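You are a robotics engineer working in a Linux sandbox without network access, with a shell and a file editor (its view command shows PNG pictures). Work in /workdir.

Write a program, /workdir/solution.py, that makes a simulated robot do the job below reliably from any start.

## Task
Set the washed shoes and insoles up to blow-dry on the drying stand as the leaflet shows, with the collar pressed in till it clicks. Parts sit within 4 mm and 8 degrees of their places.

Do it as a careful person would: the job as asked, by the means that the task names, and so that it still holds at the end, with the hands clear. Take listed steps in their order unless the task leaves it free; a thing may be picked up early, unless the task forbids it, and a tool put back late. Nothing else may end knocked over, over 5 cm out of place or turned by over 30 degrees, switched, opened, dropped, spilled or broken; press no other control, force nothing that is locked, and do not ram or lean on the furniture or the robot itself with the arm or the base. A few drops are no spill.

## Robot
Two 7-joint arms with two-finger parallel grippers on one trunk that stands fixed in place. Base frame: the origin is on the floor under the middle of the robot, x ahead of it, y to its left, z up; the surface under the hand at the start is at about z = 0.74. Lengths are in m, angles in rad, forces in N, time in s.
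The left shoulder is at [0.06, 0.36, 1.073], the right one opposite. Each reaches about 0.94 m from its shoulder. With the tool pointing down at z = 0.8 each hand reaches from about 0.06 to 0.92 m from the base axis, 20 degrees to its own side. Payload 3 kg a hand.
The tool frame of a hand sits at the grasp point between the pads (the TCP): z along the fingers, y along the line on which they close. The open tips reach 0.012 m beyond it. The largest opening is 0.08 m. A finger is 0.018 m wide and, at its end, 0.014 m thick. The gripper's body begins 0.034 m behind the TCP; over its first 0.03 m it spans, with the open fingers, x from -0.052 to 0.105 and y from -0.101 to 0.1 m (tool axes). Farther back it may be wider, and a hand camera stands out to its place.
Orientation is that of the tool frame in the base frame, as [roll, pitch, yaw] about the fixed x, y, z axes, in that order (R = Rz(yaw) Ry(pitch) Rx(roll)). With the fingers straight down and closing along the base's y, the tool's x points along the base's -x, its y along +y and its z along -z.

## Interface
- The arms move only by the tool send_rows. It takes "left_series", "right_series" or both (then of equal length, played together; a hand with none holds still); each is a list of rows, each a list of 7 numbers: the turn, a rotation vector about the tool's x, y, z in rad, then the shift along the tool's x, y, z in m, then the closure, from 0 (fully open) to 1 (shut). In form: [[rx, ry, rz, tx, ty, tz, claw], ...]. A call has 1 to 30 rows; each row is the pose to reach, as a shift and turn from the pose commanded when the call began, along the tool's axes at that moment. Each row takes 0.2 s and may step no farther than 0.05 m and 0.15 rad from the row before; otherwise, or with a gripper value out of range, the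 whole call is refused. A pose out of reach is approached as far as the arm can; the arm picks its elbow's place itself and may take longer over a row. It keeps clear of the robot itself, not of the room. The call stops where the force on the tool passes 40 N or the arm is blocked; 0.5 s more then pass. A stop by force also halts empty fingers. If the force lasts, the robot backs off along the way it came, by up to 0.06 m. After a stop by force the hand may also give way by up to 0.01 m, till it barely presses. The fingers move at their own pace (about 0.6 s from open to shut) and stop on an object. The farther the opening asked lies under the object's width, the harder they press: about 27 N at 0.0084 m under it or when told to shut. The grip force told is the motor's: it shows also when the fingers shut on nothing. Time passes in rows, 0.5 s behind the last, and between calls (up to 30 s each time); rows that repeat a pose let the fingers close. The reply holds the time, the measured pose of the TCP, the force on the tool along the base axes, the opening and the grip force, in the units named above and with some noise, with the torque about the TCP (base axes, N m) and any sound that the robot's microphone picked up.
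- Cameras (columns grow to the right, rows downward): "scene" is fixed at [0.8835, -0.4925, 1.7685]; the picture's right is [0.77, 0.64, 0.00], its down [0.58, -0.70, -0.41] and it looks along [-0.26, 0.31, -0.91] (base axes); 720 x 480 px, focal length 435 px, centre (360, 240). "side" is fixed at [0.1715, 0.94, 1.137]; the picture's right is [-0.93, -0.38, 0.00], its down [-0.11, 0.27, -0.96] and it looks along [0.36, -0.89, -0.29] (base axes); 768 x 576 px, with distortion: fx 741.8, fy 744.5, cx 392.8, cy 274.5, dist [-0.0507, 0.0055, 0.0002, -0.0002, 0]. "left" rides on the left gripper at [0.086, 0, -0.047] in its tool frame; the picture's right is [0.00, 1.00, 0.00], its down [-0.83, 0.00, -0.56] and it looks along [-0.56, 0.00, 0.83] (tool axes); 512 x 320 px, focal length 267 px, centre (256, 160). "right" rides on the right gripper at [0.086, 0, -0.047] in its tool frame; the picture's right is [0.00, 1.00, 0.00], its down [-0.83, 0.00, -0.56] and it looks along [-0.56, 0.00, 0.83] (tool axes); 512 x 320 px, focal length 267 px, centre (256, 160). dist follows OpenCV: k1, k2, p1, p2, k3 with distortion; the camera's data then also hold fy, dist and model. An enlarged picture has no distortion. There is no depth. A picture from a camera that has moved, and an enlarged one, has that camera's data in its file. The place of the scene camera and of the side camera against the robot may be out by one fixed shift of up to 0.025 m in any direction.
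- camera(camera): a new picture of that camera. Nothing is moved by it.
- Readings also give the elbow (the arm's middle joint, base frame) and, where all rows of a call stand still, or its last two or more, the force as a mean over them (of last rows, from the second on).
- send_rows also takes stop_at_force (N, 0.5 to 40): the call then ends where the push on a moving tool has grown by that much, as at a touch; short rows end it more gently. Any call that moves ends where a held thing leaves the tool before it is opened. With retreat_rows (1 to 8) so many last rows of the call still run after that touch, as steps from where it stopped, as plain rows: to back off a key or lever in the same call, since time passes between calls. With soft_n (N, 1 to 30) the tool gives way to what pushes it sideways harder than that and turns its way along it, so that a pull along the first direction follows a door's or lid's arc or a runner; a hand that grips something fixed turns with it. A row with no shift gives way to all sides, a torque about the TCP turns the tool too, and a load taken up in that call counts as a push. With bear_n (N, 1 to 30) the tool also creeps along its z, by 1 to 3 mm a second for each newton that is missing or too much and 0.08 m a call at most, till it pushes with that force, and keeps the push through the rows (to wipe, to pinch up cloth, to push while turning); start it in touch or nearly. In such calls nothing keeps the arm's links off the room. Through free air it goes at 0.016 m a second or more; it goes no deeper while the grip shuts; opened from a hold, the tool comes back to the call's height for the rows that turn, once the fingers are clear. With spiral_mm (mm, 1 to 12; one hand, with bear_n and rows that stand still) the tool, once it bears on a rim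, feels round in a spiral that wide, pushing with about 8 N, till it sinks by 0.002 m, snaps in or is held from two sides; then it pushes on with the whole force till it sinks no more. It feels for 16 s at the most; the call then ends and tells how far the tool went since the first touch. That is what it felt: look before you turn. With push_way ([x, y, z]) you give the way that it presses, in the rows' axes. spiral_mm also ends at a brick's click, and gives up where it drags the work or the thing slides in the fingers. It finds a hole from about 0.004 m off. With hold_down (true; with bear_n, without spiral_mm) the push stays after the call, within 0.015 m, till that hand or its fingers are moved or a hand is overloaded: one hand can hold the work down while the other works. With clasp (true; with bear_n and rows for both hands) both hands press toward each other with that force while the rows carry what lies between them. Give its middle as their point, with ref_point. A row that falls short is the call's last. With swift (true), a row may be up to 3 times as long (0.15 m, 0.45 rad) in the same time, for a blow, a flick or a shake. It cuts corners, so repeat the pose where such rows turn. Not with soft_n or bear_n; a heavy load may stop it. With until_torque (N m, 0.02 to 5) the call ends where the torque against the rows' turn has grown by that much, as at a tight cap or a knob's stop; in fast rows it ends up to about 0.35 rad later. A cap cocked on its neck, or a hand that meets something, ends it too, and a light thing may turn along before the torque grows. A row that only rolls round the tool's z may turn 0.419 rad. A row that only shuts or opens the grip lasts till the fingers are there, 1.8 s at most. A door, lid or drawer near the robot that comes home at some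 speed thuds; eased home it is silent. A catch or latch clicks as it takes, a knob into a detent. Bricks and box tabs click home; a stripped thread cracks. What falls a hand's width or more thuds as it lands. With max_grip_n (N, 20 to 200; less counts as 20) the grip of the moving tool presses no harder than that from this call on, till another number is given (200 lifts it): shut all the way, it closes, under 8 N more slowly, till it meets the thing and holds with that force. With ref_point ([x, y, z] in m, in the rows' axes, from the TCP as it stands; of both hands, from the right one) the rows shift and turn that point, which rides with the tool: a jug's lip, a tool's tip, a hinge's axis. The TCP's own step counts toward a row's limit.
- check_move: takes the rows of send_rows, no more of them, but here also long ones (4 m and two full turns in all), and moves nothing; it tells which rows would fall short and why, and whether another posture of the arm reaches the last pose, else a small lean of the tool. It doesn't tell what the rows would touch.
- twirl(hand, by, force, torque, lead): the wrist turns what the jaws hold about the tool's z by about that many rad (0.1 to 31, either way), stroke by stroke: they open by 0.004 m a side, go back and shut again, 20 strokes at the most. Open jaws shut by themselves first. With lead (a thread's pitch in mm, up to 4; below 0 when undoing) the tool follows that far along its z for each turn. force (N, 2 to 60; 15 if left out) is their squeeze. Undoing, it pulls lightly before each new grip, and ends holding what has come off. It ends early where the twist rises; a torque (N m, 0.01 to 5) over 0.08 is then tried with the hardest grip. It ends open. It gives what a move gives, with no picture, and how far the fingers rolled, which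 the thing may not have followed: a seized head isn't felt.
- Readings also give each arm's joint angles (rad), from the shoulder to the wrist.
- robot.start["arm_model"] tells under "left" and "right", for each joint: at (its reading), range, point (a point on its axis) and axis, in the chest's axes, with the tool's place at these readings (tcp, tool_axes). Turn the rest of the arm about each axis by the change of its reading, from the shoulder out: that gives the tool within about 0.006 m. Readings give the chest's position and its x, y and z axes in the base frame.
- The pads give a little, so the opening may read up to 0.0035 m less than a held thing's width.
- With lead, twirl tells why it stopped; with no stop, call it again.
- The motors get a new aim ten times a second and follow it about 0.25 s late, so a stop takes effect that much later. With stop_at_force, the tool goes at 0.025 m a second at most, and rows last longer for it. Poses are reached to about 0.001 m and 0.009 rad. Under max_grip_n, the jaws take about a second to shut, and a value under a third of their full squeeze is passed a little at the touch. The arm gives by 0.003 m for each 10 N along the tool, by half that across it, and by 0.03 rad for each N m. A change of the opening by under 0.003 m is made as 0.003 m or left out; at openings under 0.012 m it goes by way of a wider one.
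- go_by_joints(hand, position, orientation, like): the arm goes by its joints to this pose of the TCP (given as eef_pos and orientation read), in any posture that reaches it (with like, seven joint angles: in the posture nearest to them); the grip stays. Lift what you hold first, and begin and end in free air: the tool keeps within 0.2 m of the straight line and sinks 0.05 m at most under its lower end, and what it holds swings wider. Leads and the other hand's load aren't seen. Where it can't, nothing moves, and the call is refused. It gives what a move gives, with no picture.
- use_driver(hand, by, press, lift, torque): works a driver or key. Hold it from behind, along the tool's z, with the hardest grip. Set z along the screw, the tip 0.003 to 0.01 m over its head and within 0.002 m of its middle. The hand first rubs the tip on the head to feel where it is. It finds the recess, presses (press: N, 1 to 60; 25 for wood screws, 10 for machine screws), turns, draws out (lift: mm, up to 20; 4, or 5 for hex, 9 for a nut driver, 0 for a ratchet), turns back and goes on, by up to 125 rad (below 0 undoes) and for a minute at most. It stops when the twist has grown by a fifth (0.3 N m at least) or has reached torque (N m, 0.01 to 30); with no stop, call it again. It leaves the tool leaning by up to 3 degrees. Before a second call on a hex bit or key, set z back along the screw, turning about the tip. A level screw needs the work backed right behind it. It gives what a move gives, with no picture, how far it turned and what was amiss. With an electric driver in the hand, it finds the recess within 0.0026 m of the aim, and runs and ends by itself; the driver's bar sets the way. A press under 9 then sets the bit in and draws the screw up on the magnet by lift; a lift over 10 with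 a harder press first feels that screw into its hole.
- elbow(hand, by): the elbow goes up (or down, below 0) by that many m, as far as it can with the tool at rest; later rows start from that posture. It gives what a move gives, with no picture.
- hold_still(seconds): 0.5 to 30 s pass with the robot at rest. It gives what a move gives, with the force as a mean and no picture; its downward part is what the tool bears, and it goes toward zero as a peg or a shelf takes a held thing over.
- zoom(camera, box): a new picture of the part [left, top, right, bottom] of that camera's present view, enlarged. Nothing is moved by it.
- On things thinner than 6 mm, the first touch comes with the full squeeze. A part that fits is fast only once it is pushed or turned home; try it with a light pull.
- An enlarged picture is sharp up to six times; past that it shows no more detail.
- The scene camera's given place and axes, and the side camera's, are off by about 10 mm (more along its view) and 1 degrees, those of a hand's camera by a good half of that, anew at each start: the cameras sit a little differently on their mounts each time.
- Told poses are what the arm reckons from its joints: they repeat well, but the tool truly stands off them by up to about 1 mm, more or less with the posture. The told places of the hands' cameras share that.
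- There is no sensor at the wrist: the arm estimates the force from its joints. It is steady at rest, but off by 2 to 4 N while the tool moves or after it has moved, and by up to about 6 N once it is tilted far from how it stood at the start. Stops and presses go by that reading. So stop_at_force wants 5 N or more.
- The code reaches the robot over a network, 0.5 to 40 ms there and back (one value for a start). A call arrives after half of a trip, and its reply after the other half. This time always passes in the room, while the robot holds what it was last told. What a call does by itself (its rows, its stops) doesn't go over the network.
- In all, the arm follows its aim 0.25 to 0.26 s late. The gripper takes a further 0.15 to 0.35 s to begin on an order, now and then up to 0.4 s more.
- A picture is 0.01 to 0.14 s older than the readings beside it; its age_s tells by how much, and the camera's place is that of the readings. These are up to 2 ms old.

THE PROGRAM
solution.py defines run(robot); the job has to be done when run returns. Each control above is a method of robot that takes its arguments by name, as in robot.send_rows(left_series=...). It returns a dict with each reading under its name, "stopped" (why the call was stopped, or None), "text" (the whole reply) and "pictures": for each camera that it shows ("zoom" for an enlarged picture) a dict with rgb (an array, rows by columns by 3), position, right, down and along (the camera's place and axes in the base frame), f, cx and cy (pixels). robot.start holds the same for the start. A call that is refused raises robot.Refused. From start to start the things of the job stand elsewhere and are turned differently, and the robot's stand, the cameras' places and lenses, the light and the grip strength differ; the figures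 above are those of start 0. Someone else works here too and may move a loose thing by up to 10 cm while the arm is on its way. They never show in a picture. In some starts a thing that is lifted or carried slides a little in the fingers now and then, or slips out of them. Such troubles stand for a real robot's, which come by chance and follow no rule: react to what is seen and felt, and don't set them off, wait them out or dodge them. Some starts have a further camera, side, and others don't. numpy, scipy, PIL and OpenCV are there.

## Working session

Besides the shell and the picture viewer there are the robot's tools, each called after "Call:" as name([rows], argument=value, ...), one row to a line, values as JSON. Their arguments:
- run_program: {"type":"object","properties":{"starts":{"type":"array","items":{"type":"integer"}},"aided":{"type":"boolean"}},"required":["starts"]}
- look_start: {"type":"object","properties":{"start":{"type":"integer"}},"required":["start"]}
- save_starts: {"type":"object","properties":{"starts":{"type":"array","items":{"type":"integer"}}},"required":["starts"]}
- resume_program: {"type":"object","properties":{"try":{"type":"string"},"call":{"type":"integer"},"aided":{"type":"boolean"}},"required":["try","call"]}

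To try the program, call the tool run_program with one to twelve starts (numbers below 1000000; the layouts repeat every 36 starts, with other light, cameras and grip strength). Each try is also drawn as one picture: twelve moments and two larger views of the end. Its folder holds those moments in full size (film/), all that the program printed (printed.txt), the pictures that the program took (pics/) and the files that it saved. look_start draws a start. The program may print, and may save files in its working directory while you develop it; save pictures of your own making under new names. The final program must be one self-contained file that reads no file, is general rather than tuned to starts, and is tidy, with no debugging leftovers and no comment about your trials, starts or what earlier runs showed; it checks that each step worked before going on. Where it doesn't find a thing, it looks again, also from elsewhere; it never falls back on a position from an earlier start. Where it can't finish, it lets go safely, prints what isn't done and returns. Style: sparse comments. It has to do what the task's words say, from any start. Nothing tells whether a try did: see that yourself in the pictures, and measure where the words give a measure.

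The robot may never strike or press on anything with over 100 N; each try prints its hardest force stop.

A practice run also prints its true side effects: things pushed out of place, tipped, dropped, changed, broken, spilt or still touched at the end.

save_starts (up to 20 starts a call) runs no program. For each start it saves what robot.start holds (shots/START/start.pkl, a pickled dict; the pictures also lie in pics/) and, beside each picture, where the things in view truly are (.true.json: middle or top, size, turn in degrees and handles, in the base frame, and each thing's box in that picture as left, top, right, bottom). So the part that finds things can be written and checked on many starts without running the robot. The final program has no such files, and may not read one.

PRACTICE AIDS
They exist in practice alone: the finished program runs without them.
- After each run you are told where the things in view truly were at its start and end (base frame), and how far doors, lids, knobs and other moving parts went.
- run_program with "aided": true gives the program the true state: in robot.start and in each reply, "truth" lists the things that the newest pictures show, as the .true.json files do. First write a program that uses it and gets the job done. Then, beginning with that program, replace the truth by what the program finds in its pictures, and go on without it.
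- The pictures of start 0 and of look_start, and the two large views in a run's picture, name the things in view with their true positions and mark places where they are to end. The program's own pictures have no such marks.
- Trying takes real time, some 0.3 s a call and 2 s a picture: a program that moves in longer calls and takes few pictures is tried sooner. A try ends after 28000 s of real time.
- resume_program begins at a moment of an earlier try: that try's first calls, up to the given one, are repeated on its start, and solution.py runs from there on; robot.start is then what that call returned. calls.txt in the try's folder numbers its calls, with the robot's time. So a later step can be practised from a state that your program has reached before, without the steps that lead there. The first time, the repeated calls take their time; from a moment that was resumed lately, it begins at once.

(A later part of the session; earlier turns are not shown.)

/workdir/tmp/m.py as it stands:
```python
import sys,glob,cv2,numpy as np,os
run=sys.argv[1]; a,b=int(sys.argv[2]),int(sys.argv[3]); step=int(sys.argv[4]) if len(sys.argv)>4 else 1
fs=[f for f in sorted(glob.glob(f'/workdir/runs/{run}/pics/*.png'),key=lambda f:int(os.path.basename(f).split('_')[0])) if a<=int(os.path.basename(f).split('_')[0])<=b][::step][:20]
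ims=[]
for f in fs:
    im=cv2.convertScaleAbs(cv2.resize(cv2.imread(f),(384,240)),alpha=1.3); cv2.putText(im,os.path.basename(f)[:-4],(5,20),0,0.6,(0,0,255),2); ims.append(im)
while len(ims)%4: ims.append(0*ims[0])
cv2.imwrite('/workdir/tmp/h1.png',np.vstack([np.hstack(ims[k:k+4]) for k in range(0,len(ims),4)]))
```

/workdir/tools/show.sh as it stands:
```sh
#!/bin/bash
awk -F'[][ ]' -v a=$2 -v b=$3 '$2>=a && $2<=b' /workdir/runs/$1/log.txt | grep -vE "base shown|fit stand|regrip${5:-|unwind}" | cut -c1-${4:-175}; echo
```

```bash
cd /workdir && tools/show.sh 073_start232 785 880 170 | grep -v " fit \(shoe\|stand\)" | head -70; cat tools/state.py; cat src/z_dev.py | head -120
```

```text
[785 1219s]  fit insole 1 q 0.62 [ 723.2  -33.5   15.1   20.7   -0.5 -179.7] moved 1.2 0.9
[785 1219s]  fit insole 1 q 0.67 [ 729.8  -32.3   15.1   20.7   -0.5 -178.6] moved 6.8 1.1
[787 1220s]  fit insole 1 q 0.60 [ 733.6  -32.7   15.1   20.7   -0.5 -178.8] moved 3.8 0.3
[792 1227s]   rows {'stop_at_force': 9} F [2.6 1.1 3.3] gap 0.0115 STOP stopped in row 12 (left hand): FORCE []
[793 1228s]   open left 0 -> gap 7.6 F [1.1 9.4 3.7] q [0.41 1.04 0.04 1.14 0.44 1.1  0.16]
[794 1228s]  grip insole q 0.60 delta [ 0.  -1.7  0.   0.   0.  -0. ]
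[794 1228s] PUT [711.7 -17.   18.8   9.    0.  175. ] tool [683.3  -4.9  68.2  -9.3  14.8  -7.4] F [1.1 9.4 3.7]
[802 1239s] across insole 0.43 [14.4  0.   6.  -0.  -3.5 -0. ] 
[809 1247s] across insole 0.58 [-3.2  0.  17.6  0.  25.9  0. ] 
[814 1258s]   rows {'stop_at_force': 6} F [2.3 0.5 1.6] gap 0.0036 STOP stopped in row 15 (left hand): FORCE []
[814 1258s] touch: left 16.1
[816 1258s] across insole 0.61 [-7.7  0.  26.1  0.  11.3 -0. ] 
[819 1258s] across insole 0.68 [-22.1   0.    2.5   0.    0.4   0. ] 
[821 1266s] touch: left -6.3
[822 1267s] MISHAP the insole does not go down into its place
[835 1286s]  fit spout 3 q 0.80 [616.4 -68.4  55.    0.3  -3.3 172. ] moved 1.5 1.5
[835 1286s]  fit collar 3 q 0.97 [ 510.8 -100.8   34.    -0.    -0.    10. ] moved 1.2 0.0
[835 1286s]  fit spout 3 q 0.85 [ 608.6 -153.4   54.9    0.4   -3.8  176.8] moved 0.6 1.5
[835 1286s] plan insole 15.1 1 InHand
[840 1300s] PUT [711.7 -15.7  12.   -3.    0.  175. ] tool [654.5 -11.6  92.7   3.    3.3  -4.8] F [2.6 2.5 0.9]
[851 1318s] across insole 0.11 [ 3.   0.  32.3  0.  44.6  0. ] 
[856 1323s] across insole 0.39 [ 7.2  0.  33.9 -0.   8.9 -0. ] 
[862 1336s] touch: left -1.7
[862 1336s] put: left -1.7
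[863 1337s]   open left 15.9 -> gap 15.7 F [-0.7  1.3  2.1] q [ 0.52  0.81  0.06  1.48 -0.08  0.94  0.53]
[867 1339s]  fit insole 2 q 0.53 [700.5 -14.3  12.   -2.7  -0.  172.8] moved 10.3 3.5
[867 1339s]  fit insole 2 q 0.76 [702.2 -14.7  12.   -4.9   0.  175. ] moved 8.6 0.1
[867 1339s] placed [ 8.6 -0.4  0.  -4.9  0.  -0.1] [8.6 4.9] 

from tools.off import *
def job_at(run, i=-1):
    D=pickle.load(open(f'/workdir/runs/{run}/views.pkl','rb')); d=D[i]
    job=Job.__new__(Job); job.things=[Thing(BYNAME[n],T.copy()) for n,T,h in d['things']]
    job.table=Table()
    arms,V=load(run,lambda d:d['i']<4,None)
    locate_fingers(arms['left'],V); arms['left'].white=white_of(V); job.table.measure(V)
    job.arms=arms; job.tries=dict.fromkeys(SEATS,0); job.sounds=["snap"]; job.done=set(); job.setbacks=[]
    for a in arms.values(): a.T=PARK[a.side]; a.opening=a.gap=80
    return job


# ---------------------------------------------------------------- development only
import pickle, time, traceback, warnings; warnings.filterwarnings('ignore')
np.set_printoptions(suppress=True, precision=2, linewidth=200)
NAMES = {'drying stand': STAND, 'leaflet': LEAFLET, 'wooden insole holder': RACK, 'wooden dryer holder': HOLDER,
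         'washed green shoe': SHOE, 'washed insole': INSOLE, 'pipe joiner': JOINER, 'air spout': SPOUT,
         'scent cartridge': CARTRIDGE, 'dryer collar': COLLAR, 'travel hair dryer': DRYER}
FUMBLE = []
DEV = dict(n=0, t=0, truth={}, views=[])
LOG = open('log.txt', 'w') if __name__ != 'solution' else None
def log(*a): print('[%d %.0fs]' % (DEV['n'], DEV['t']), *a, file=LOG, flush=True)
def six(T):
    return np.r_[T[:3, 3], Rotation.from_matrix(T[:3, :3]).as_euler('xyz', degrees=True)].round(1)
def truth_of(thing):
    c = [(np.array(t['centre']) * 1000 - TABLE, t) for t in DEV.get('now') or [] if NAMES.get(t['name']) is thing.kind]
    if not c: return ''
    p, t = min(c, key=lambda c: length(c[0] - thing.middle))
    return 'truth-est %s tilt %s/%.0f' % (((p - thing.middle) @ thing.T[:3, :3]).round(1), t['tilt'], np.degrees(np.arccos(min(1, thing.T[2, 2]))))
class Spy:
    def __init__(s, robot):
        s.robot, s.start, s.Refused = robot, robot.start, robot.Refused
        s.note(robot.start)
    def note(s, r):
        DEV['t'] = r.get('time', DEV['t'])
        if r.get('truth') and r.get('pictures'):
            job = DEV.get('job')
            for t in r['truth']:
                c = np.array(t['centre']) * 1000 - TABLE
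                mine = [length(th.middle - c) for th in job.all(NAMES.get(t['name']))] if job else []
                key = (t['name'], tuple(c.round(-1)))
                if mine and min(mine) > 8 and key not in DEV['truth']:
                    DEV['truth'][key] = 1; log('TRUTH off', t['name'], round(min(mine), 1), c, t['yaw'], t['tilt'])
            DEV['now'] = r['truth']; DEV.setdefault('alltruth', []).extend(r['truth'])
    def __getattr__(s, name):
        def call(**kw):
            DEV['n'] += 1
            try: r = getattr(s.robot, name)(**kw)
            except s.Refused as e: log('REFUSED', name, str(e)[:200]); raise
            s.note(r)
            opts = {k: v for k, v in kw.items() if 'series' not in k}
            if name == 'send_rows':
                side = 'left' if 'left_series' in kw else 'right'
                snd = [l for l in r['text'].split('\n') if 'sound' in l.lower() or 'heard' in l.lower()]
                if 'spiral_mm' in kw: log('  SPIRAL', [l for l in r['text'].split('\n') if not l.startswith(('left', 'right', 'time', 'chest', 'truth'))][:4])
                if r['stopped'] or 'bear_n' in kw or snd:
                    log('  rows', {k: v for k, v in opts.items() if k != 'push_way'}, 'F', np.array(r[side + '_contact_force']), 'gap', r[side + '_finger_gap'], 'STOP', (r['stopped'] or '').replace('the force on the tool changed by as much as was asked; the commanded pose now lies on the row', 'FORCE#').split('#')[0][:250], snd)
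                if not r['stopped'] and 'short' in r['text']: log('  SHORT', [l[:300] for l in r['text'].split('\n') if 'short' in l])
                if False:
                    DEV['shown'] = 1; log({k: v for k, v in r.items() if k not in ('truth', 'pictures', 'arm_model') and 'left' not in k and 'right' not in k and k != 'text'}); log(r['text'][:300])
            if name == 'elbow': log('  elbow', kw['hand'], r['stopped'], DEV.get('q' + kw['hand']), '->', np.array(r[kw['hand'] + '_joint angles']), r['text'][:100].split('\n')[0])
            if name == 'go_by_joints':
                log('  unwind', kw['hand'], r['stopped'], DEV.get('q' + kw['hand']), '->', np.array(r[kw['hand'] + '_joint angles']), 'off %.1f' % length(1e3 * (np.array(r[kw['hand'] + '_eef_pos']) - kw['position'])))
            for sd in SIDES:
                if sd + '_joint angles' in r:
                    DEV['q' + sd] = q = np.array(r[sd + '_joint angles']); DEV['drift'] = max(DEV.get('drift', 0), abs(q[2]))
            return r
        return call
_fit = fit
def fit(thing, views, others, reaches, spread, frame=None):
    before = thing.T.copy()
    q = _fit(thing, views, others, reaches, spread, frame)
    if reaches is not NARROWING: return q
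    quiet = frame is not None and (spread[0] == 9 or any(a.held is thing and a.seen is not None for a in DEV['job'].arms.values()))
    if quiet and q < DEV.get(('q', DEV['n']), 0): return q
    DEV['q', DEV['n']] = q
    if frame is None:
        key = ('f', DEV['n'], id(thing))
        if q < DEV.get(key, -1) + 0.05: return q
        DEV[key] = q
    if frame is None: log(' fit', thing.kind.name, len(views), 'q %.2f' % q, six(thing.T), 'moved %.1f %.1f' % apart(before, thing.T))
    elif not quiet: log(' grip', thing.kind.name, 'q %.2f' % q, 'delta', six(inv(frame) @ thing.T @ inv(before) @ frame))
    if len(views) == 1:
        v = views[0]; im = cv2.convertScaleAbs(v.rgb[..., ::-1], alpha=1.2)
        for u in v.project(v.outline(thing, others)[0])[0]: cv2.circle(im, tuple(int(x) for x in (u - 0.5) * 16), 8, (0, 0, 255), -1, cv2.LINE_AA, 4)
        cv2.imwrite('fit_%03d_%s.jpg' % (DEV['n'], thing.kind.name[:6].strip()), im)
    return q
_cal = calibrate
def calibrate(arms, things, views, reaches):
    t0 = time.process_time(); before = [t.T.copy() for t in things]
    _cal(arms, things, views, reaches)
    log('mounts', {a.side: np.r_[a.mount[:3, 3], np.degrees(untwist(a.mount)[3:])] for a in arms}, 'cpu %.1f' % (time.process_time() - t0))
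    for t, b in zip(things, before):
      if max(apart(b, t.T)) > 2.5: log('   ', t.kind.name, six(t.T), 'moved %.1f %.1f' % apart(b, t.T))
_pic = Arm.picture
def picture(s, *a):
    v = _pic(s, *a); job = DEV['job']
    DEV['views'].append(dict(n=DEV['n'], side=s.side, T=s.T, gap=s.gap, mount=s.mount, white=s.white, f=v.f, cx=v.centre[0], cy=v.centre[1],
                             png=cv2.imencode('.png', v.rgb)[1].tobytes(), truth=DEV.get('now'),
                             things=[(t.kind.name, t.T.copy(), t is s.held) for t in job.things]))
    return v
Arm.picture = picture
_init = Job.__init__
def init(s, robot):
    _init(s, robot); DEV['job'] = s
Job.__init__ = init
_open = Arm.open
def open_(s, o):
    _open(s, o); log('  open', s.side, round(o, 1), '-> gap', round(s.gap, 1), 'F', s.force, 'q', s.joints)
Arm.open = open_
_take = Job.take
def take(s, arm, thing, where, grasp, opening):
    log('TAKE', arm.side, thing.kind.name, 'grasp', six(grasp.T @ DOWN), 'opening', opening, 'tool', six(where @ grasp.T @ DOWN))
    return _take(s, arm, thing, where, grasp, opening)
Job.take = take
_put = Job.put
def put(s, arm, stop, where, opening):
    log('PUT', six(where), 'tool', six(where @ arm.grip @ DOWN), 'F', arm.force)
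    th = arm.held
    if th.kind.name in FUMBLE and stop.seat in SEATS:
        FUMBLE.remove(th.kind.name); rng = np.random.default_rng(int(1e3 * abs(th.T[0, 3])))
        s.lift(arm); room = s.room(th)
        for k in range(300):
            spot = np.r_[th.middle[:2] + rng.uniform() * (s.stand.middle - th.middle)[:2] + rng.normal(size=2) * (30 + k / 2), 0]
            R = twist(np.r_[0, 0, 0, unit(np.r_[rng.normal(size=2), 0]) * np.radians(rng.uniform(35, 70))]) @ pose(th.T[:3, :3], 0)
            R[:3, 3] = spot - R[:3, :3] @ th.mesh.centre; R[2, 3] += 45 - th.mesh.lowest(R)
            if s.table.holds(spot, 110) and spot[0] < 830 and room.to_things([spot + 15 * UP], 200) > th.mesh.radius + 10 and room.toll(arm.side, R @ arm.grip, 80, 80) < 3 and strain(arm.side, R @ arm.grip) < 3: break
        s.go(arm, R @ arm.grip); arm.held = None; arm.open(80); arm.line(arm.T @ shift(z=-60))
        raise Slip('FUMBLED ' + th.kind.name, th)
    if th.kind.name + '+' in FUMBLE and stop.seat in SEATS:
```

```bash
cd /workdir && cat src/e_find.py; for f in runs/07[0-9]_start*/log.txt; do awk '/ TAKE /{k=$5} / regrip /{m=($4>$5)?$4:$5; print k, int(m*10)/10}' $f; done | sort | uniq -c | awk '{if($2!=p){printf "\n%s:",$2;p=$2} printf " %s:%s",$3,$1}'
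```

```text
# ---------------------------------------------------------------- finding things

# Per colour letter: log red/green, log blue/green and log brightness against the grey table, then their spreads.
PALETTE = {'w': (0, 0, 0, 0.025, 0.025, 0.45), 'c': (0.045, -0.05, 0.2, 0.02, 0.025, 0.4),
           'k': (-0.02, 0.01, -1.1, 0.06, 0.05, 0.45), 'n': (-0.08, 0.1, -1, 0.04, 0.04, 0.4),
           'f': (-0.05, 0.07, -0.3, 0.025, 0.025, 0.3), 't': (-0.19, 0.04, -0.3, 0.05, 0.025, 0.5),
           'b': (-0.22, 0.2, -0.35, 0.05, 0.04, 0.5), 'g': (-0.42, -0.19, -0.7, 0.15, 0.06, 0.4),
           'l': (-0.31, -0.95, -0.45, 0.09, 0.35, 0.5), 'y': (0.28, -1.1, -0.5, 0.06, 0.3, 0.4),
           'o': (0.77, -0.75, -0.75, 0.22, 0.28, 0.6), 'd': (0.24, -0.33, -0.35, 0.05, 0.1, 0.5),
           'p': (0.19, 0.03, 0.15, 0.045, 0.04, 0.5)}
LETTERS = {letter: k for k, letter in enumerate(PALETTE)} | {'m': 0, 'h': 11}
RANDOM = np.random.default_rng(1)


def white_of(views):
    logs = np.log(np.vstack([view.rgb[::4, ::4].reshape(-1, 3) for view in views]) + 4.0)
    return np.median(logs - logs.mean(1, keepdims=True), 0) + np.median(logs)


def colours_of(view):
    """For each colour letter, how much each pixel belongs to it; grey counts for more where it shows edges."""
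    if view.colours is None:
        r, g, b = (np.log(cv2.GaussianBlur(view.rgb.astype(np.float32), (0, 0), 0.8) + 4)
                   - view.arm.white.astype(np.float32)).transpose(2, 0, 1)
        features = r - g, b - g, (r + g + b) / 3
        odds = np.array([(1 + sum(((f - m) / s) ** 2 for f, m, s in zip(features, row, row[3:])) / 12) ** -7.5
                         / np.prod(row[3:]) ** 0.5 for row in PALETTE.values()], np.float32)
        odds /= odds.sum(0) + 1e-3
        slope = np.hypot(*np.gradient(view.smooth.mean(2)))
        busy = np.clip(cv2.GaussianBlur(np.minimum(slope, 0.25), (0, 0), view.f / 120) * 10 - 0.55, 0, 1)
        odds[LETTERS['n']] += odds[2] * np.clip(-2 * features[2] - 2, 0, 0.9)
        grey, square = odds[:3].sum(0), np.ones((int(view.f / 14),) * 2)
        odds[:3] = ((grey - odds[2] * (1 - busy)) * (0.4 + 0.6 * busy),
                    cv2.morphologyEx(np.minimum(1.3 * odds[1] + 0.4 * odds[0], 1) * busy, cv2.MORPH_CLOSE, square),
                    np.maximum(odds[2], grey * np.clip(2 * cv2.morphologyEx(features[2], cv2.MORPH_BLACKHAT, square)
                                                       - 0.3, 0, 1)))
        view.colours = (odds * 255).astype(np.uint8)
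    return view.colours


def cover(view, mesh, T):
    """The pixels that the mesh covers, with a small margin."""
    mask = np.zeros(view.rgb.shape[:2], np.uint8)
    corners = apply(T, mesh.triangles)
    pixels = view.project(corners[(apply(inv(view.T), corners)[..., 2] > 10).all(1)])[0]
    for triangle in pixels[(pixels.max(1) > 0).all(1) & (pixels.min(1) < view.size).all(1)]:
        cv2.fillConvexPoly(mask, triangle.astype(np.int32), 1)
    return cv2.dilate(mask, np.ones((5, 5))) > 0


def table_edges(views):
    """Where the grey top ends at the front and on the left, or None where the views don't tell."""
    def edge(steps, points):
        grey, seen = 0, 0
        for view in views:
            pixels, inside = view.project(points)
            inside &= (pixels[..., 1] < 225) | (abs(pixels[..., 0] - view.centre[0]) < 60)
            grey += (inside * (sample(view.smooth, pixels)[..., 2] ** 2 > 0.5 * np.exp(view.arm.white[2]))
                     * (sample(colours_of(view)[0], pixels) > 70)).sum(1)
            seen += inside.sum(1)
        ends = np.flatnonzero((seen > 10) & (grey < 0.35 * seen))
        return steps[ends[0]] if len(ends) else None

    xs, ys = np.arange(400, 100, -5.0), np.arange(540, 850, 5.0)
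    return (edge(xs, np.array([[(x, y, 0) for y in range(100, 560, 8)] for x in xs])),
            edge(ys, np.array([[(x, y, 0) for x in range(400, 1000, 8)] for y in ys])))


def tell_ends(thing, views, others):
    """Turns a joiner's model end for end if the dark disc shows at its other end; in doubt it stands upright."""
    def darkness(view, T):
        top = apply(T, (0, 0, 62.3))
        way = view.T[:3, 3] - top
        scale = view.f / length(way)
        rings = view.project(top)[0] + scale * np.multiply.outer((1.5, 9, 12, 18, 24), SPINS[:, :2, 0])
        light = 2 * np.log(sample(view.smooth, rings).mean(2))
        weight = max(dot(unit(way), T[:3, 2]) - 0.35, 0) * min(scale, 1) * view.sees(top[None], others)[0]
        return weight * (np.percentile(light[1:], 75) - np.median(light[0]) - 0.5)

    over, least = thing.T @ shift(z=62) @ turn(x=180), -0.02 if thing.T[2, 2] < -0.9 else 0.06
    if thing.kind is JOINER and sum(darkness(view, over) - darkness(view, thing.T) for view in views) > least:
        log('FLIP')
        thing.T = over


class Clues:
    """The colours in some views, as far as the things already known don't account for them."""

    def __init__(self, views, known, table):
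        self.views, self.known, self.table = views, [], table
        self.maps = [np.pad(colours_of(view) / np.float32(127.5) - 1, ((0, 0), (1, 1), (1, 1))) for view in views]
        for view, maps in zip(views, self.maps):
            maps[LETTERS['d'], maps[LETTERS['n']] > -0.3] = 0
            for mesh, T in view.hands:
                maps[:, 1:-1, 1:-1][:, cover(view, mesh, T)] = 0
        for thing in known:
            self.add(thing)

    def add(self, thing):
        self.known.append(thing)
        letters = PALETTE if thing.kind is LEAFLET else {'w', 'c', *thing.mesh.colours}
        own = [LETTERS[letter] for letter in letters]
        for view, maps in zip(self.views, self.maps):
            mask = cover(view, thing.mesh, thing.T)
            values = np.maximum(maps[:, rows + 1, columns + 1], 0)
            values[LETTERS['n']] *= 'k' not in letters or values[LETTERS['k']] == 0
            values[own] = 0
            maps[:, rows + 1, columns + 1] = values
            fringe = np.pad(cv2.dilate(mask.astype(np.uint8), np.ones((9, 9))), 1) > 0
            maps[0, fringe] = np.minimum(maps[0, fringe], 0)

    def agreement(self, kind, poses, unseen=0.15, count=None):
        """How well the colours agree with each pose, from -1 to 1; unseen is the weight of spots that don't show."""
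        spots, normals, letters = (part[:count] for part in kind.marks)
        total, weight = 0, 0.1 * len(spots)
        for view, maps in zip(self.views, self.maps):
            local = (inv(view.T) @ poses).astype(np.float32)
            points = local[:, :3, :3] @ spots.T + local[:, :3, 3:]
            depth = np.maximum(points[:, 2], 40)
            facing = np.maximum(-np.einsum('nik,nik->nk', local[:, :3, :3] @ normals.T, points), 0) * 350 / depth ** 2
            u, v = (np.clip(points[:, k] * view.f / depth + view.centre[k] + 1, 0, view.size[k] + 1).astype(int)
                    for k in (0, 1))
            values = maps[[LETTERS[letter] for letter in letters], v, u] * (points[:, 2] > 40)
            total += (values * np.minimum(facing, 2)).sum(1)
            weight += (np.where(values == 0, unseen, 1) * np.minimum(facing, 2)).sum(1)
        return total / weight

    def guesses(self, kind, cue, turns):
        """Poses on the table that each put a spot of the cue colour on a pixel of that colour."""
        rays = []
        for view, maps in zip(self.views, self.maps):
            pixels = np.argwhere(maps[LETTERS[cue]] > 0.4)[:, ::-1] - 0.5
            ways = np.c_[(pixels - view.centre) / view.f, np.ones(len(pixels))] @ view.T[:3, :3].T
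            ways = -ways[ways[:, 2] < -0.3] / ways[ways[:, 2] < -0.3, 2:]
            rays.append(np.c_[view.T[:3, 3] + ways * view.T[2, 3], -ways])
        rays = np.vstack(rays)
        rays = rays[self.table.holds(rays[:, :3] + 25 * rays[:, 3:]) & (rays[:, 0] > self.table.front + 10)]
        if not len(rays):
            return turns[:0]
        rays = RANDOM.choice(rays, len(turns))
        spots, _, letters = kind.marks
        spots, share = spots[letters == cue], RANDOM.random((len(turns), 1))
        spots = share * RANDOM.choice(spots, len(turns)) + (1 - share) * spots.mean(0)
        spots = np.einsum('nij,nj->ni', turns[:, :3, :3], spots)
        poses = turns.copy()
        poses[:, :3, 3] = rays[:, :3] + rays[:, 3:] * (spots[:, 2:] + turns[:, 2:3, 3]) - spots
        return poses

    def climb(self, kind, poses, free):
        """Improves the most promising poses at random; returns the best ones with their agreement."""
        scores = np.concatenate([self.agreement(kind, poses[k:k + 1000], 0.6, 150) for k in range(0, len(poses), 1000)])
        centre = shift(*kind.mesh.centre)
        freedom = np.array([1, 1, 0.6 * free, free, free, float(kind is not LEAFLET)])
        freedom *= np.repeat([kind.mesh.radius, 1.3], 3)
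        for keep, size in ((70, 0.2), (50, 0.15), (40, 0.1), (30, 0.07), (20, 0.05), (14, 0.03), (14, 0.02)):
            for _ in range(1 + 2 * free):
                best, cell = np.argsort(-scores), 25 if kind.round and not free else 2 * size * freedom[0]
                cells = np.c_[poses[best, :2, 3] / cell, poses[best, :3, 2] / 0.5,
                              poses[best, :3, 0] / 0.5 * (not kind.round)].round()
                best = best[np.sort(np.unique(cells, axis=0, return_index=True)[1])[:keep]]
                steps = RANDOM.normal(size=(len(best), 12, 6)) * size * freedom
                steps[:, 0] = 0
                trials = np.repeat(poses[best, None] @ centre, 12, 1).reshape(-1, 4, 4)
                trials[:, :3, :3] = Rotation.from_rotvec(steps.reshape(-1, 6)[:, 3:]).as_matrix() @ trials[:, :3, :3]
                trials[:, :3, 3] += steps.reshape(-1, 6)[:, :3]
                trials = trials @ inv(centre)
                trials[:, 2, 3] += free * np.maximum(-kind.mesh.lowest(trials), 0)
                results = self.agreement(kind, trials, 0.6, 6000 // keep + 80).reshape(-1, 12)
                poses, scores = trials[results.argmax(1) + 12 * np.arange(len(best))], results.max(1)
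        return poses[np.argsort(-scores)], -np.sort(-scores)

    def best_views(self, thing):
        def worth(view):
            return view.project(apply(thing.T, thing.kind.marks[0]))[1].mean() / length(view.T[:3, 3] - thing.middle)
        return sorted(self.views, key=worth)[-4:]

    def choose(self, kind, poses, free=False):
        """The thing, at one of the poses or near it, that fits best by colour and edges, and how well it does."""
        choice, tried = (-1, None), []
        if len(poses):
            poses, scores = self.climb(kind, poses, free)
            for T in poses[scores > (0.1 if kind is JOINER else 0.4) * scores[0]]:
                if len(tried) < (14 if kind is JOINER else 6) and all(kind.differ(T, other) for other in tried):
                    tried.append(T)
                    choice = max(choice, self.refine(Thing(kind, T), free), key=first)
        for changes in (kind.reversals, kind.alike) if choice[1] else ():
            choice = max([choice, *(self.refine(Thing(kind, choice[1].T @ T), free) for T in changes)], key=first)
        return choice

    def refine(self, thing, free=False):
        views = self.best_views(thing)
        for reaches in ((9, 6, 4, 3), (4, 2.5, 2, 1.5)):
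            found = fit(thing, views, self.known, reaches, LOOSE if free else thing.spread)
        tell_ends(thing, views, self.known)
        if any(other.kind is thing.kind and length(other.middle - thing.middle) < 20 for other in self.known):
            return -1, thing
        if not self.table.holds(thing.middle, 10):
            return -1, thing
        return found + self.agreement(thing.kind, thing.T[None])[0], thing

    def search(self, kind, fallen=False, rests=None):
        """Looks for a thing in one of these rests, in a usual one or, if fallen, in any pose at all."""
        if fallen:
            turns = np.tile(np.eye(4), (12000, 1, 1))
            downs = RANDOM.choice(kind.mesh.sides, len(turns), p=kind.mesh.side_shares)
            downs = unit(downs + RANDOM.choice([0, 0.1, 0.6], (len(turns), 1)) * RANDOM.normal(size=downs.shape))
            across = unit(np.cross(downs, RANDOM.normal(size=downs.shape)))
            turns[:, :3, :3] = np.stack([across, np.cross(across, downs), -downs], 1)
            turns[:, 2, 3] = RANDOM.choice([0, 0, 0, 12, 42], len(turns)) - kind.mesh.lowest(turns)
        else:
            yaws = [-90] if kind is LEAFLET else range(0, 360, 5)
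            turns = RANDOM.choice([turn(z=yaw) @ rest for yaw in yaws for rest in rests or kind.rests], 2500)
        cue = 'w' if fallen and kind is JOINER else kind.cue
        return self.choose(kind, self.guesses(kind, cue, turns), fallen)

    def racked(self, rack, slots):
        """The insoles that stand in these slots of the rack, each with how well it fits."""
        def attempt(ends):
            pair = [Thing(INSOLE, rack.T @ shift(0, y, 10) @ turn(z=end)) for y, end in zip(slots, ends)]
            for reaches in ((6, 4, 3), (3, 2, 1.5)):
                found = [fit(thing, self.best_views(thing), self.known + [t for t in pair if t is not thing], reaches,
                             (4, 0.5, 0, 0.1, 0, 0.02)) for thing in pair]
            return [(share + self.agreement(INSOLE, thing.T[None])[0], thing) for share, thing in zip(found, pair)]

        return max(map(attempt, itertools.product((0, 180), repeat=len(slots))), key=lambda a: sum(c[0] for c in a))

cartridge: 0.8:8 0.9:59 1:8
collar: 0.8:13 0.9:53 1:2
dryer: 0.7:3 0.8:41 0.9:21 1:2
joiner: 0.8:34 0.9:111 1:2
shoe: 0.7:1 0.8:7 0.9:155 1:19
spout: 0.4:1 0.5:3 0.7:9 0.8:107 0.9:32 1:46
```

```bash
cd /workdir && tools/show.sh 079_start257 118 150 200 | grep -v " fit " ; tail -5 runs/079_start255/log.txt | cut -c1-250; cat runs/079_start255/printed.txt | tail -5 | cut -c1-300
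```

```text
[119 153s] placed [-0.2 -0.1  0.  -0.   0.  -0.2] [0.2 0.2] 
[119 153s] plan shoe 14.4 1 Stop
[119 153s] TAKE left shoe grasp [14.  0. 40.  0.  0.  0.] opening 71.5 tool [717.4 447.3  40.    0.    0.  -95.7]
[130 167s]   open left 0 -> gap 51.8 F [-0.2 -0.3  1.9] q [-0.23  0.77  0.11  1.73 -0.12  0.65 -1.73]
[131 167s]  grip shoe q 0.97 delta [ 2.7 -0.2 -0.4  0.4 -0.6 -0. ]
[131 167s] PUT [688.8 184.6  12.    0.   -0.  -89.2] tool [689.  170.6  51.7   0.   -0.  -89.2] F [-0.2 -0.3  1.9]
[133 172s]   rows {} F [1.  0.7 1. ] gap 0.0243 STOP stopped in row 8 (left hand): the force on the tool passed its limit at 40 N (the readings are from after the stop); the commanded pose is now the 
[133 172s] MISHAP the shoe slipped out of the fingers
[143 186s] find shoe 0.9 [705.9 355.8  -0.    0.   -0.  -92.6]

[2075 3967s] END spout None
[2075 3967s] END spout None
[2075 3967s] END cartridge None
[2075 3967s] END collar None
[2075 3967s] END dryer None
Cannot go on: there is no way to bring the spout to its place
Not in place: shoe, spout, spout, cartridge, collar, dryer
real 3143 robot 3967 calls 2075 q3 0.92
```

```bash
cd /workdir && sed -n 128,140p runs/079_start257/calls.txt; grep -n "^\[13[0-9] " runs/079_start257/log.txt | cut -c1-420; ls runs/079_start257/pics | awk -F_ '$1>=130 && $1<=160' | grep png | tr '\n' ' '; python3 tmp/m.py 079_start257 130 160; cat src/f_plan.py | sed -n 1,200p
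```

```text
128 162.2 s send_rows
129 165.1 s send_rows
130 167.1 s send_rows
131 167.1 s camera
132 169.4 s send_rows
133 171.6 s send_rows
134 174.2 s send_rows
135 177.4 s send_rows
136 178.7 s send_rows
137 178.7 s camera
138 181.3 s send_rows
139 182.4 s send_rows
140 182.4 s camera
68:[130 167s]   open left 0 -> gap 51.8 F [-0.2 -0.3  1.9] q [-0.23  0.77  0.11  1.73 -0.12  0.65 -1.73]
69:[131 167s]  grip shoe q 0.97 delta [ 2.7 -0.2 -0.4  0.4 -0.6 -0. ]
70:[131 167s] PUT [688.8 184.6  12.    0.   -0.  -89.2] tool [689.  170.6  51.7   0.   -0.  -89.2] F [-0.2 -0.3  1.9]
71:[133 172s]   rows {} F [1.  0.7 1. ] gap 0.0243 STOP stopped in row 8 (left hand): the force on the tool passed its limit at 40 N (the readings are from after the stop); the commanded pose is now the measured one []
72:[133 172s] MISHAP the shoe slipped out of the fingers
130_left.png 139_left.png 140_left.png 144_left.png 146_left.png 154_left.png 

# ---------------------------------------------------------------- planning

SIDES = ('left', 'right')
STANDOFF = 85
PARK = {'left': shift(420, 500, 380) @ turn(z=-90) @ DOWN, 'right': shift(480, -400, 380) @ turn(z=-90) @ DOWN}


def other_side(side):
    return SIDES[side == 'left']


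def bulk(side, T):
    """Middles of balls of 62 mm radius that fill the arm from the hand to the elbow."""
    _, wrist, elbow, _ = posture(side, T)
    return np.vstack([apply(T, [(0, 0, -155), (0, 0, -207)]), np.linspace(wrist, elbow, 6)])


class Table:
    """The table fills a corner of the room: walls stand at its back and on its right.

    Until its edges are measured the walls count as near.
    """
    DEPTH, WIDTH = 830, 1280

    def __init__(self):
        self.front, self.back, self.right, self.left = 200, 1000, -510, 780

    def measure(self, views):
        front, left = table_edges(views)
        if front is not None:
            self.front, self.back = front, front + self.DEPTH
        if left is not None:
            self.right, self.left = left - self.WIDTH, left

    def holds(self, points, margin=25):
        x, y = points[..., 0], points[..., 1]
        return (abs(2 * x - self.front - self.back) < self.back - self.front - 2 * margin) & (
            abs(2 * y - self.right - self.left) < self.left - self.right - 2 * margin)


class Room:
    """What the hand, the wrist and a carried thing have to keep clear of."""

    def __init__(self, things, table, floor, setbacks, hands=None):
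        """All below the height floor counts as taken.

        setbacks lists the tool poses that have led to trouble, each with its hand.
        hands gives the pose and opening of each hand as an obstacle to the other; by default they are parked.
        """
        self.table, self.floor, self.setbacks = table, floor, setbacks
        self.parts = [(t.middle, t.mesh.radius, apply(t.T, t.mesh.cloud)) for t in things]
        self.tree = cKDTree(np.vstack([[(0, 0, -1e3)], *[part[2] for part in self.parts]]), balanced_tree=False)
        self.hands = hands or {side: (PARK[side], WIDE) for side in SIDES}
        self.balls = {side: bulk(side, T) for side, (T, _) in self.hands.items()}

    def to_other_arm(self, side, T, opening, balls):
        others, (there, width) = self.balls[other_side(side)], self.hands[other_side(side)]
        gap = min(cdist(balls, others).min() - 160, cdist(apply(T, hand_corners(opening)), others).min() - 62,
                  cdist(apply(there, hand_corners(width)), balls).min() - 62)
        if length(T[:3, 3] - there[:3, 3]) < 330:
            gap = min(gap, hand_gap(apply(inv(T) @ there, hand_mesh(round(width)).cloud[::3]), opening))
        return gap

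    def to_walls(self, points):
        table = self.table
        return min(table.back - points[:, 0].max(), points[:, 1].min() - table.right, points[:, 2].min() - self.floor)

    def distances(self, points, limit):
        return np.minimum(self.tree.query(points, distance_upper_bound=limit)[0], limit)

    def to_things(self, points, limit=30):
        return self.distances(points, limit).min()

    def gap(self, side, T, opening, load=None):
        """The least clearance, up to 30 mm, with the tool at T; load holds points in the tool frame."""
        balls = bulk(side, T)
        gap = min(self.to_walls(apply(T, hand_corners(opening))), self.to_walls(balls[2:]) - 62,
                  self.to_things(balls[2:], 92) - 62, balls[-1, 1] - self.table.right - 125,
                  self.to_other_arm(side, T, opening, balls))
        back, middle = inv(T), apply(T, (0, 0, -130))
        for centre, radius, points in self.parts:
            if gap > -5 and length(centre - middle) < radius + 215:
                gap = min(gap, hand_gap(apply(back, points), opening))
        if load is not None:
            points = apply(T, load)
            gap = min(gap, self.to_walls(points), self.to_things(points))
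        return gap

    def route(self, arm, goal):
        """The lowest clear way of the hand to the goal."""
        side, start, opening, load = arm.side, arm.T, max(arm.opening, arm.gap), arm.load
        leave, arrive = (min(15, self.gap(side, T, opening, load)) - 2 for T in (start, goal))

        def raised(T, height, inward):
            back = unit((SHOULDER[side] - T[:3, 3]) * (1, 1, 0))
            return shift(*(inward * back + max(height - T[2, 3], 0) * UP)) @ T

        def shortfall(legs, bound):
            worst = 0
            for poses, need in legs:
                if not np.isfinite(strain(side, np.array(poses))).all():
                    worst = max(worst, 3)
                if (posture(side, np.array(poses))[3] > 718).any():
                    worst = max(worst, 12)
                for T in poses:
                    if worst >= bound:
                        return worst
                    worst = max(worst, need - self.gap(side, T, opening, load))
            return worst

        def by(out, a, b):
            return [(between(start, out, 15, 6) + between(out, a, 22, 6), leave), (sweep(side, a, b), 22),
                    (between(b, goal, 22, 6), arrive)]

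        def ways():
            if max(np.divide(apart(start, goal), (60, 20))) < 1:
                yield [(between(start, goal, 15, 6), min(leave, arrive))]
            exits = [start] if arm.held or leave > 12 else [start @ shift(z=-60), start]
            low = min(start[2, 3], goal[2, 3])
            for rise, inward in sorted(itertools.product((0, 25, 50, 80, 120, 170, 240), (0, 50, 120, -70)),
                                       key=lambda pair: np.abs(pair).sum()):
                for out in exits:
                    yield by(out, raised(out, low + rise, inward), raised(goal, low + rise, inward))
            for _ in range(80):
                if least > 8:
                    height = RANDOM.uniform(low, 460)
                    a, b = (shift(*RANDOM.normal(size=2) * spread) @ raised(T, height, 0)
                            for T, spread in ((exits[0], 90), (goal, 40)))
                    yield by(exits[0], a, b)

        best, least = None, 18
        for legs in ways():
            missing = shortfall(legs, least)
            if missing < least:
                best, least = [T for poses, _ in legs for T in poses], missing
            if least <= 0:
                break
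        if best is None:
            raise Mishap(f'no clear way for the {side} hand')
        return best

    def doubt(self, side, T):
        """The cost of the tool poses' likeness to those that have led to trouble."""
        squares = [(T - bad)[..., :3, :] ** 2 for hand, bad in self.setbacks if hand == side]
        return sum(7 * np.exp(-(square / (0.3, 0.3, 0.3, 3600)).sum((-2, -1))) for square in squares)

    def toll(self, side, T, opening, closed):
        """The cost of the tight spots when the hand comes to T along its fingers and lifts from there."""
        ways = [(T @ shift(z=-back), opening) for back in (0, 20, 50, STANDOFF)]
        ways += [(shift(z=rise) @ T, closed) for rise in (25, 55)]
        strains, gap = strain(side, np.array([way[0] for way in ways])), 30
        for where, width in ways:
            gap = min(gap, self.gap(side, where, width))
            if gap < 0.6 or np.isinf(strains).any():
                return np.inf
        if gap < 12 and self.gap(side, T, closed) < 0.6:
            return np.inf
        return excess(11, gap, 3) + strains.max() - strains[0] + self.doubt(side, T)

    def viewpoint(self, side, target, distance, heading=None, slopes=(32, 44, 56), rate=None):
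        """An easy and clear tool pose from which the hand's camera looks at the target, and its cost.

        rate, if given, tells what a tool pose adds to the cost.
        """
        tries = list(itertools.product(range(0, 360, 15), slopes, (1, 1.2, 1.5)))
        poses = np.array([turn(y=slope - 55.8, z=yaw) @ DOWN for yaw, slope, _ in tries])
        for T, (_, _, far) in zip(poses, tries):
            T[:3, 3] = target - apply(T @ CAMERA, (0, 0, far * distance))
        yaws, slopes, fars = np.transpose(tries)
        costs = strain(side, poses) + self.doubt(side, poses) + 8 * (fars - 1) + (slopes - slopes.min()) / 24
        costs += excess(0.1, posture(side, poses)[0][:, 5], 0.2)
        if heading is not None:
            costs += (wrap(np.radians(yaws - heading)) / 0.3) ** 2
        for k in np.flatnonzero(np.isfinite(costs)) if rate else ():
            costs[k] += rate(poses[k])
        for k in np.argsort(costs):
            if np.isfinite(costs[k]) and self.gap(side, poses[k], WIDE) > 25:
                return costs[k], poses[k]
        return np.inf, None


class Stop:
    """A place where a thing can be taken up or put down, as the poses that it may have there and their costs.

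    actual is the pose of a thing that stands there now, if the fingers may press it into one of the others.
    After rate, costs holds a lower bound for each pose, hand and grasp; check makes the best of them exact.
    """

    def __init__(self, kind, poses, costs=0, seat=None, base=None, actual=None):
        self.kind, self.seat, self.base, self.actual = kind, seat, base, actual
        self.poses = (np.array(poses)[:, None] @ kind.twins).reshape(-1, 4, 4)
        self.extra = np.repeat(np.zeros(len(poses)) + costs, len(kind.twins))

    def rate(self, holds):
        tools = self.poses[:, None] @ np.array([g.T for g in holds])
        fine = (tools[..., 2, :3] @ hand_corners(60).T).min(-1) + tools[..., 2, 3] > 1
        fine &= [not (g.spare and self.seat) for g in holds]
        self.holds, self.checked = holds, {}
```

View /workdir/tmp/h1.png

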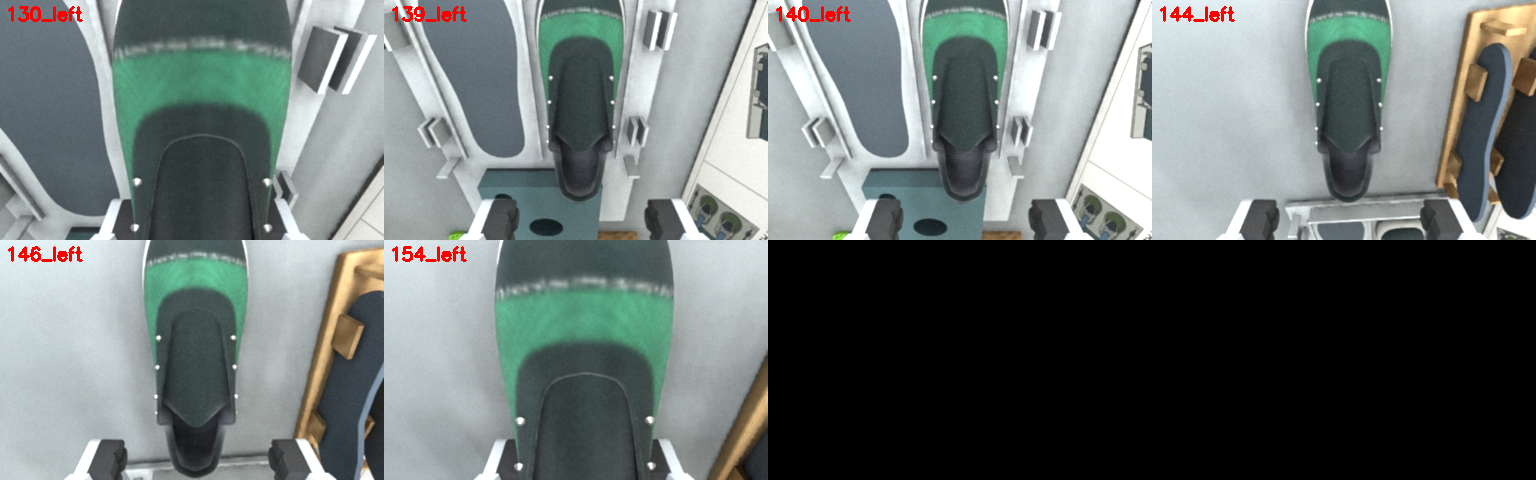

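```bash
cd /workdir && tools/show.sh 079_start255 1990 2075 200 | grep -v " fit " | head -60; grep -c MISHAP runs/079_start255/log.txt; grep "MISHAP\|ASIDE\|DRAG\|plan \|find " runs/079_start255/log.txt | awk '$1>"[5" || length($1)>4' | cut -c1-120 | sed -n 1,70p
```

```text
[1997 3753s] plan spout inf 0 []
[1997 3753s] ASIDE spout [678.  27.  31.] inf 0
[1997 3753s] MISHAP there is no way to bring the spout to its place
[2007 3796s] find spout 1.39 [678.7  54.2  40.2 109.5   0.5  -0.1]
[2020 3820s] find spout 1.38 [678.5  54.2  40.7 110.5   0.2  -0.1]
[2032 3842s] plan spout inf 0 []
[2032 3842s] ASIDE spout [678.  27.  31.] inf 0
[2032 3842s] MISHAP there is no way to bring the spout to its place
[2042 3880s] find spout 1.37 [678.3  54.2  40.6 109.7   0.4  -0.3]
[2055 3904s] find spout 1.36 [678.4  53.9  40.8 110.3   0.5   0.3]
[2067 3925s] plan spout inf 0 []
[2067 3925s] ASIDE spout [678.  27.  31.] inf 0
[2067 3925s] MISHAP there is no way to bring the spout to its place
[2075 3967s] END shoe [1.2 0.2]
[2075 3967s] END shoe [6.2 0.2]
[2075 3967s] END insole [1.1 3.3]
[2075 3967s] END insole [0.8 1.5]
[2075 3967s] END joiner [0.5 0. ]
[2075 3967s] END joiner [0.6 0. ]
[2075 3967s] END spout None
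[2075 3967s] END spout None
[2075 3967s] END cartridge None
[2075 3967s] END collar None
[2075 3967s] END dryer None

35
[70 101s] plan shoe 12.0 1 Stop
[500 644s] MISHAP the spout is not where it was
[515 670s] find spout 1.08 [655.6  16.5  -0.    0.   -0.  147. ]
[528 697s] find spout 1.02 [ 659.6   36.6    0.    -0.     0.  -138.9]
[540 720s] plan shoe 21.7 1 Stop
[567 757s] MISHAP the shoe met something on its way down
[584 783s] find spout 0.91 [ 685.4  -10.8   62.1 -133.1   13.1   -1.2]
[596 808s] find spout 1.23 [ 674.    -5.1   57.5 -137.     3.3  -13.3]
[596 808s] plan shoe 22.6 1 InHand
[629 859s] MISHAP the shoe has turned too far in the fingers
[629 859s] plan shoe 30.9 2 InHand
[685 931s] plan shoe 18.6 1 Stop
[739 1005s] MISHAP the shoe has turned too far in the fingers
[739 1005s] plan shoe 32.3 2 InHand
[766 1050s] MISHAP the shoe met something on its way down
[778 1067s] plan shoe 32.6 2 InHand
[822 1134s] plan shoe 20.2 1 Stop
[865 1183s] plan shoe 32.1 1 Stop
[892 1221s] MISHAP the shoe has turned too far in the fingers
[892 1221s] plan shoe 34.1 2 InHand
[933 1280s] plan shoe 20.3 1 Stop
[966 1325s] MISHAP the shoe met something on its way down
[982 1350s] plan shoe 36.5 2 InHand
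[1029 1420s] plan shoe 24.1 1 Stop
[1063 1466s] MISHAP the shoe met something on its way down
[1081 1497s] plan shoe 27.1 1 InHand
[1111 1546s] MISHAP the shoe met something on its way down
[1113 1552s] MISHAP the shoe slipped out of the fingers
[1127 1573s] find shoe 1.26 [ 575.   292.3    0.     0.    -0.  -177.8]
[1139 1595s] find shoe 1.29 [ 574.8  292.4   -0.     0.    -0.  -177.7]
[1151 1616s] plan shoe 29.1 1 Stop
[1192 1667s] plan spout inf 0 []
[1192 1667s] ASIDE spout [680.  11.  35.] inf 0
[1195 1705s] DRAG right [680.  11.  35.] [  -0. -135.    0.] True [709.8  -1.2  84.7   0.    0.    0. ]
[1200 1717s] MISHAP there is no way to bring the spout to its place
[1209 1729s] find spout 1.08 [631.8  53.5   0.    0.   -0.  -78.3]
[1222 1755s] find spout 0.94 [675.9  37.3   0.    0.    0.  -21. ]
[1234 1778s] plan spout inf 0 []
[1234 1778s] ASIDE spout [675.  36.  29.] inf 0
[1234 1778s] MISHAP there is no way to bring the spout to its place
[1246 1824s] find spout 1.04 [675.1  57.6  25.6 -70.9  -9.6 157.9]
[1259 1850s] find spout 1.0 [674.   59.8  24.  -70.2 -11.5 160.8]
[1271 1872s] plan spout inf 0 []
[1271 1872s] ASIDE spout [665.  35.  33.] inf 0
[1271 1872s] MISHAP there is no way to bring the spout to its place
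[1283 1919s] find spout 1.17 [673.6  61.8  23.5 -70.8 -13.3 162.8]
[1296 1944s] find spout 1.05 [669.   68.3  21.5 -73.  -19.2 170.8]
[1308 1967s] plan spout inf 0 []
[1308 1967s] ASIDE spout [667.  41.  29.] inf 0
[1308 1967s] MISHAP there is no way to bring the spout to its place
[1320 2013s] find spout 1.19 [674.4  61.9  23.6 -71.  -12.4 162.5]
[1333 2039s] find spout 1.04 [669.   68.1  21.4 -73.1 -19.1 170.7]
[1345 2062s] plan spout inf 0 []
[1345 2062s] ASIDE spout [666.  41.  29.] inf 0
[1345 2062s] MISHAP there is no way to bring the spout to its place
[1357 2109s] find spout 1.22 [673.8  57.4  47.  121.6   0.    1.3]
[1370 2135s] find spout 1.34 [673.5  57.2  47.5 122.3  -0.2   1.8]
[1382 2158s] plan spout inf 0 []
[1382 2158s] ASIDE spout [674.  33.  32.] inf 0
[1382 2158s] DRAG right [674.  33.  32.] [  35. -130.    0.] True [707.9  51.1  78.    0.    0.  150. ]
[1387 2204s] MISHAP there is no way to bring the spout to its place
[1399 2223s] find spout 1.45 [674.6  61.8  42.3 112.6   0.8  -0.9]
[1411 2246s] find spout 1.32 [674.1  61.8  41.7 112.5   0.1  -0.7]
[1423 2269s] plan spout inf 0 []
[1423 2269s] ASIDE spout [674.  35.  31.] inf 0
[1423 2269s] DRAG right [674.  35.  31.] [  68. -117.    0.] True [706.2  59.7  76.3  25.   -0.   30. ]
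[1427 2309s] MISHAP there is no way to bring the spout to its place
[1438 2324s] find spout 1.33 [670.8  63.5  35.9 102.2   1.5   1.5]
[1451 2351s] find spout 1.32 [670.8  63.7  35.1 101.1   0.7   1.5]
[1463 2375s] plan shoe 37.1 1 Stop
```

```bash
cd /workdir && tail -12 runs/079_start255/calls.txt; ls runs/079_start255/film | tail -5; ls runs/079_start255
```

```text
2064 3921.2 s go_by_joints
2065 3923.5 s send_rows
2066 3924.8 s send_rows
2067 3924.8 s camera
2068 3956.0 s go_by_joints
2069 3958.0 s send_rows
2070 3959.7 s send_rows
2071 3960.8 s go_by_joints
2072 3962.5 s send_rows
2073 3964.1 s send_rows
2074 3965.6 s send_rows
2075 3966.9 s send_rows
07_1810s.png
08_2477s.png
09_2928s.png
10_3424s.png
11_3967s.png
calls.txt
film
film.png
fit_073_shoe.jpg
fit_075_shoe.jpg
fit_081_shoe.jpg
fit_085_stand.jpg
fit_086_shoe.jpg
fit_091_stand.jpg
fit_092_shoe.jpg
fit_1000_shoe.jpg
fit_1005_shoe.jpg
fit_1006_shoe.jpg
fit_100_stand.jpg
fit_101_shoe.jpg
fit_103_shoe.jpg
fit_1041_shoe.jpg
fit_1043_shoe.jpg
fit_1050_shoe.jpg
fit_1054_stand.jpg
fit_1055_shoe.jpg
fit_105_shoe.jpg
fit_1060_stand.jpg
fit_1061_shoe.jpg
fit_1093_stand.jpg
fit_1094_shoe.jpg
fit_1102_shoe.jpg
fit_1107_stand.jpg
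fit_1108_shoe.jpg
fit_1109_shoe.jpg
fit_112_shoe.jpg
fit_1160_shoe.jpg
fit_1162_shoe.jpg
fit_1169_shoe.jpg
fit_1175_shoe.jpg
fit_117_shoe.jpg
fit_1180_stand.jpg
fit_1181_shoe.jpg
fit_1187_shoe.jpg
fit_1191_stand.jpg
fit_1192_shoe.jpg
fit_123_shoe.jpg
fit_131_stand.jpg
fit_132_shoe.jpg
fit_135_insole.jpg
fit_137_insole.jpg
fit_144_insole.jpg
fit_1466_shoe.jpg
fit_1468_shoe.jpg
fit_1475_shoe.jpg
fit_1480_shoe.jpg
fit_1488_stand.jpg
fit_1489_shoe.jpg
fit_148_stand.jpg
fit_149_insole.jpg
fit_160_insole.jpg
fit_160_stand.jpg
fit_165_stand.jpg
fit_166_insole.jpg
fit_167_insole.jpg
fit_167_stand.jpg
fit_176_stand.jpg
fit_178_stand.jpg
fit_191_insole.jpg
fit_193_insole.jpg
fit_200_insole.jpg
fit_204_stand.jpg
fit_205_insole.jpg
fit_217_insole.jpg
fit_217_stand.jpg
fit_225_stand.jpg
fit_227_stand.jpg
fit_240_insole.jpg
fit_242_insole.jpg
fit_249_insole.jpg
fit_283_insole.jpg
fit_285_insole.jpg
fit_292_insole.jpg
fit_296_stand.jpg
fit_297_insole.jpg
fit_305_insole.jpg
fit_305_stand.jpg
fit_310_stand.jpg
fit_311_insole.jpg
fit_312_insole.jpg
fit_312_stand.jpg
fit_321_stand.jpg
fit_323_stand.jpg
fit_332_insole.jpg
fit_334_insole.jpg
fit_341_insole.jpg
fit_343_stand.jpg
fit_344_insole.jpg
fit_352_insole.jpg
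fit_352_stand.jpg
fit_360_stand.jpg
fit_362_stand.jpg
fit_373_joiner.jpg
fit_375_joiner.jpg
fit_382_joiner.jpg
fit_386_stand.jpg
fit_387_joiner.jpg
fit_392_stand.jpg
fit_393_joiner.jpg
fit_403_stand.jpg
fit_404_joiner.jpg
fit_414_joiner.jpg
fit_416_joiner.jpg
fit_423_joiner.jpg
fit_427_stand.jpg
fit_428_joiner.jpg
fit_433_stand.jpg
fit_434_joiner.jpg
fit_440_joiner.jpg
fit_445_stand.jpg
fit_446_joiner.jpg
fit_452_spout.jpg
fit_454_spout.jpg
fit_461_spout.jpg
fit_466_stand.jpg
fit_467_spout.jpg
fit_473_spout.jpg
fit_478_stand.jpg
fit_479_spout.jpg
fit_480_spout.jpg
fit_487_spout.jpg
fit_488_spout.jpg
fit_490_stand.jpg
fit_491_spout.jpg
fit_492_spout.jpg
fit_498_stand.jpg
fit_551_shoe.jpg
fit_553_shoe.jpg
fit_560_shoe.jpg
fit_565_shoe.jpg
fit_606_shoe.jpg
fit_614_shoe.jpg
fit_620_shoe.jpg
fit_621_shoe.jpg
fit_627_shoe.jpg
fit_628_shoe.jpg
fit_640_shoe.jpg
fit_652_shoe.jpg
fit_657_shoe.jpg
fit_658_shoe.jpg
fit_695_shoe.jpg
fit_697_shoe.jpg
fit_704_shoe.jpg
fit_708_stand.jpg
fit_709_shoe.jpg
fit_714_stand.jpg
fit_715_shoe.jpg
fit_721_shoe.jpg
fit_730_shoe.jpg
fit_733_shoe.jpg
fit_734_shoe.jpg
fit_737_shoe.jpg
fit_738_shoe.jpg
fit_754_shoe.jpg
fit_764_shoe.jpg
fit_788_shoe.jpg
fit_794_shoe.jpg
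fit_799_shoe.jpg
fit_800_shoe.jpg
fit_825_shoe.jpg
fit_827_shoe.jpg
fit_834_shoe.jpg
fit_840_shoe.jpg
fit_845_stand.jpg
fit_846_shoe.jpg
fit_852_shoe.jpg
fit_860_shoe.jpg
fit_863_stand.jpg
fit_871_shoe.jpg
fit_873_shoe.jpg
fit_875_shoe.jpg
fit_882_shoe.jpg
fit_887_shoe.jpg
fit_891_shoe.jpg
fit_900_shoe.jpg
fit_903_shoe.jpg
fit_908_shoe.jpg
fit_909_shoe.jpg
fit_936_shoe.jpg
fit_938_shoe.jpg
fit_942_shoe.jpg
fit_947_shoe.jpg
fit_957_shoe.jpg
fit_962_stand.jpg
fit_963_shoe.jpg
fit_964_shoe.jpg
fit_993_shoe.jpg
log.txt
pics
printed.txt
solution.py
views.pkl
```

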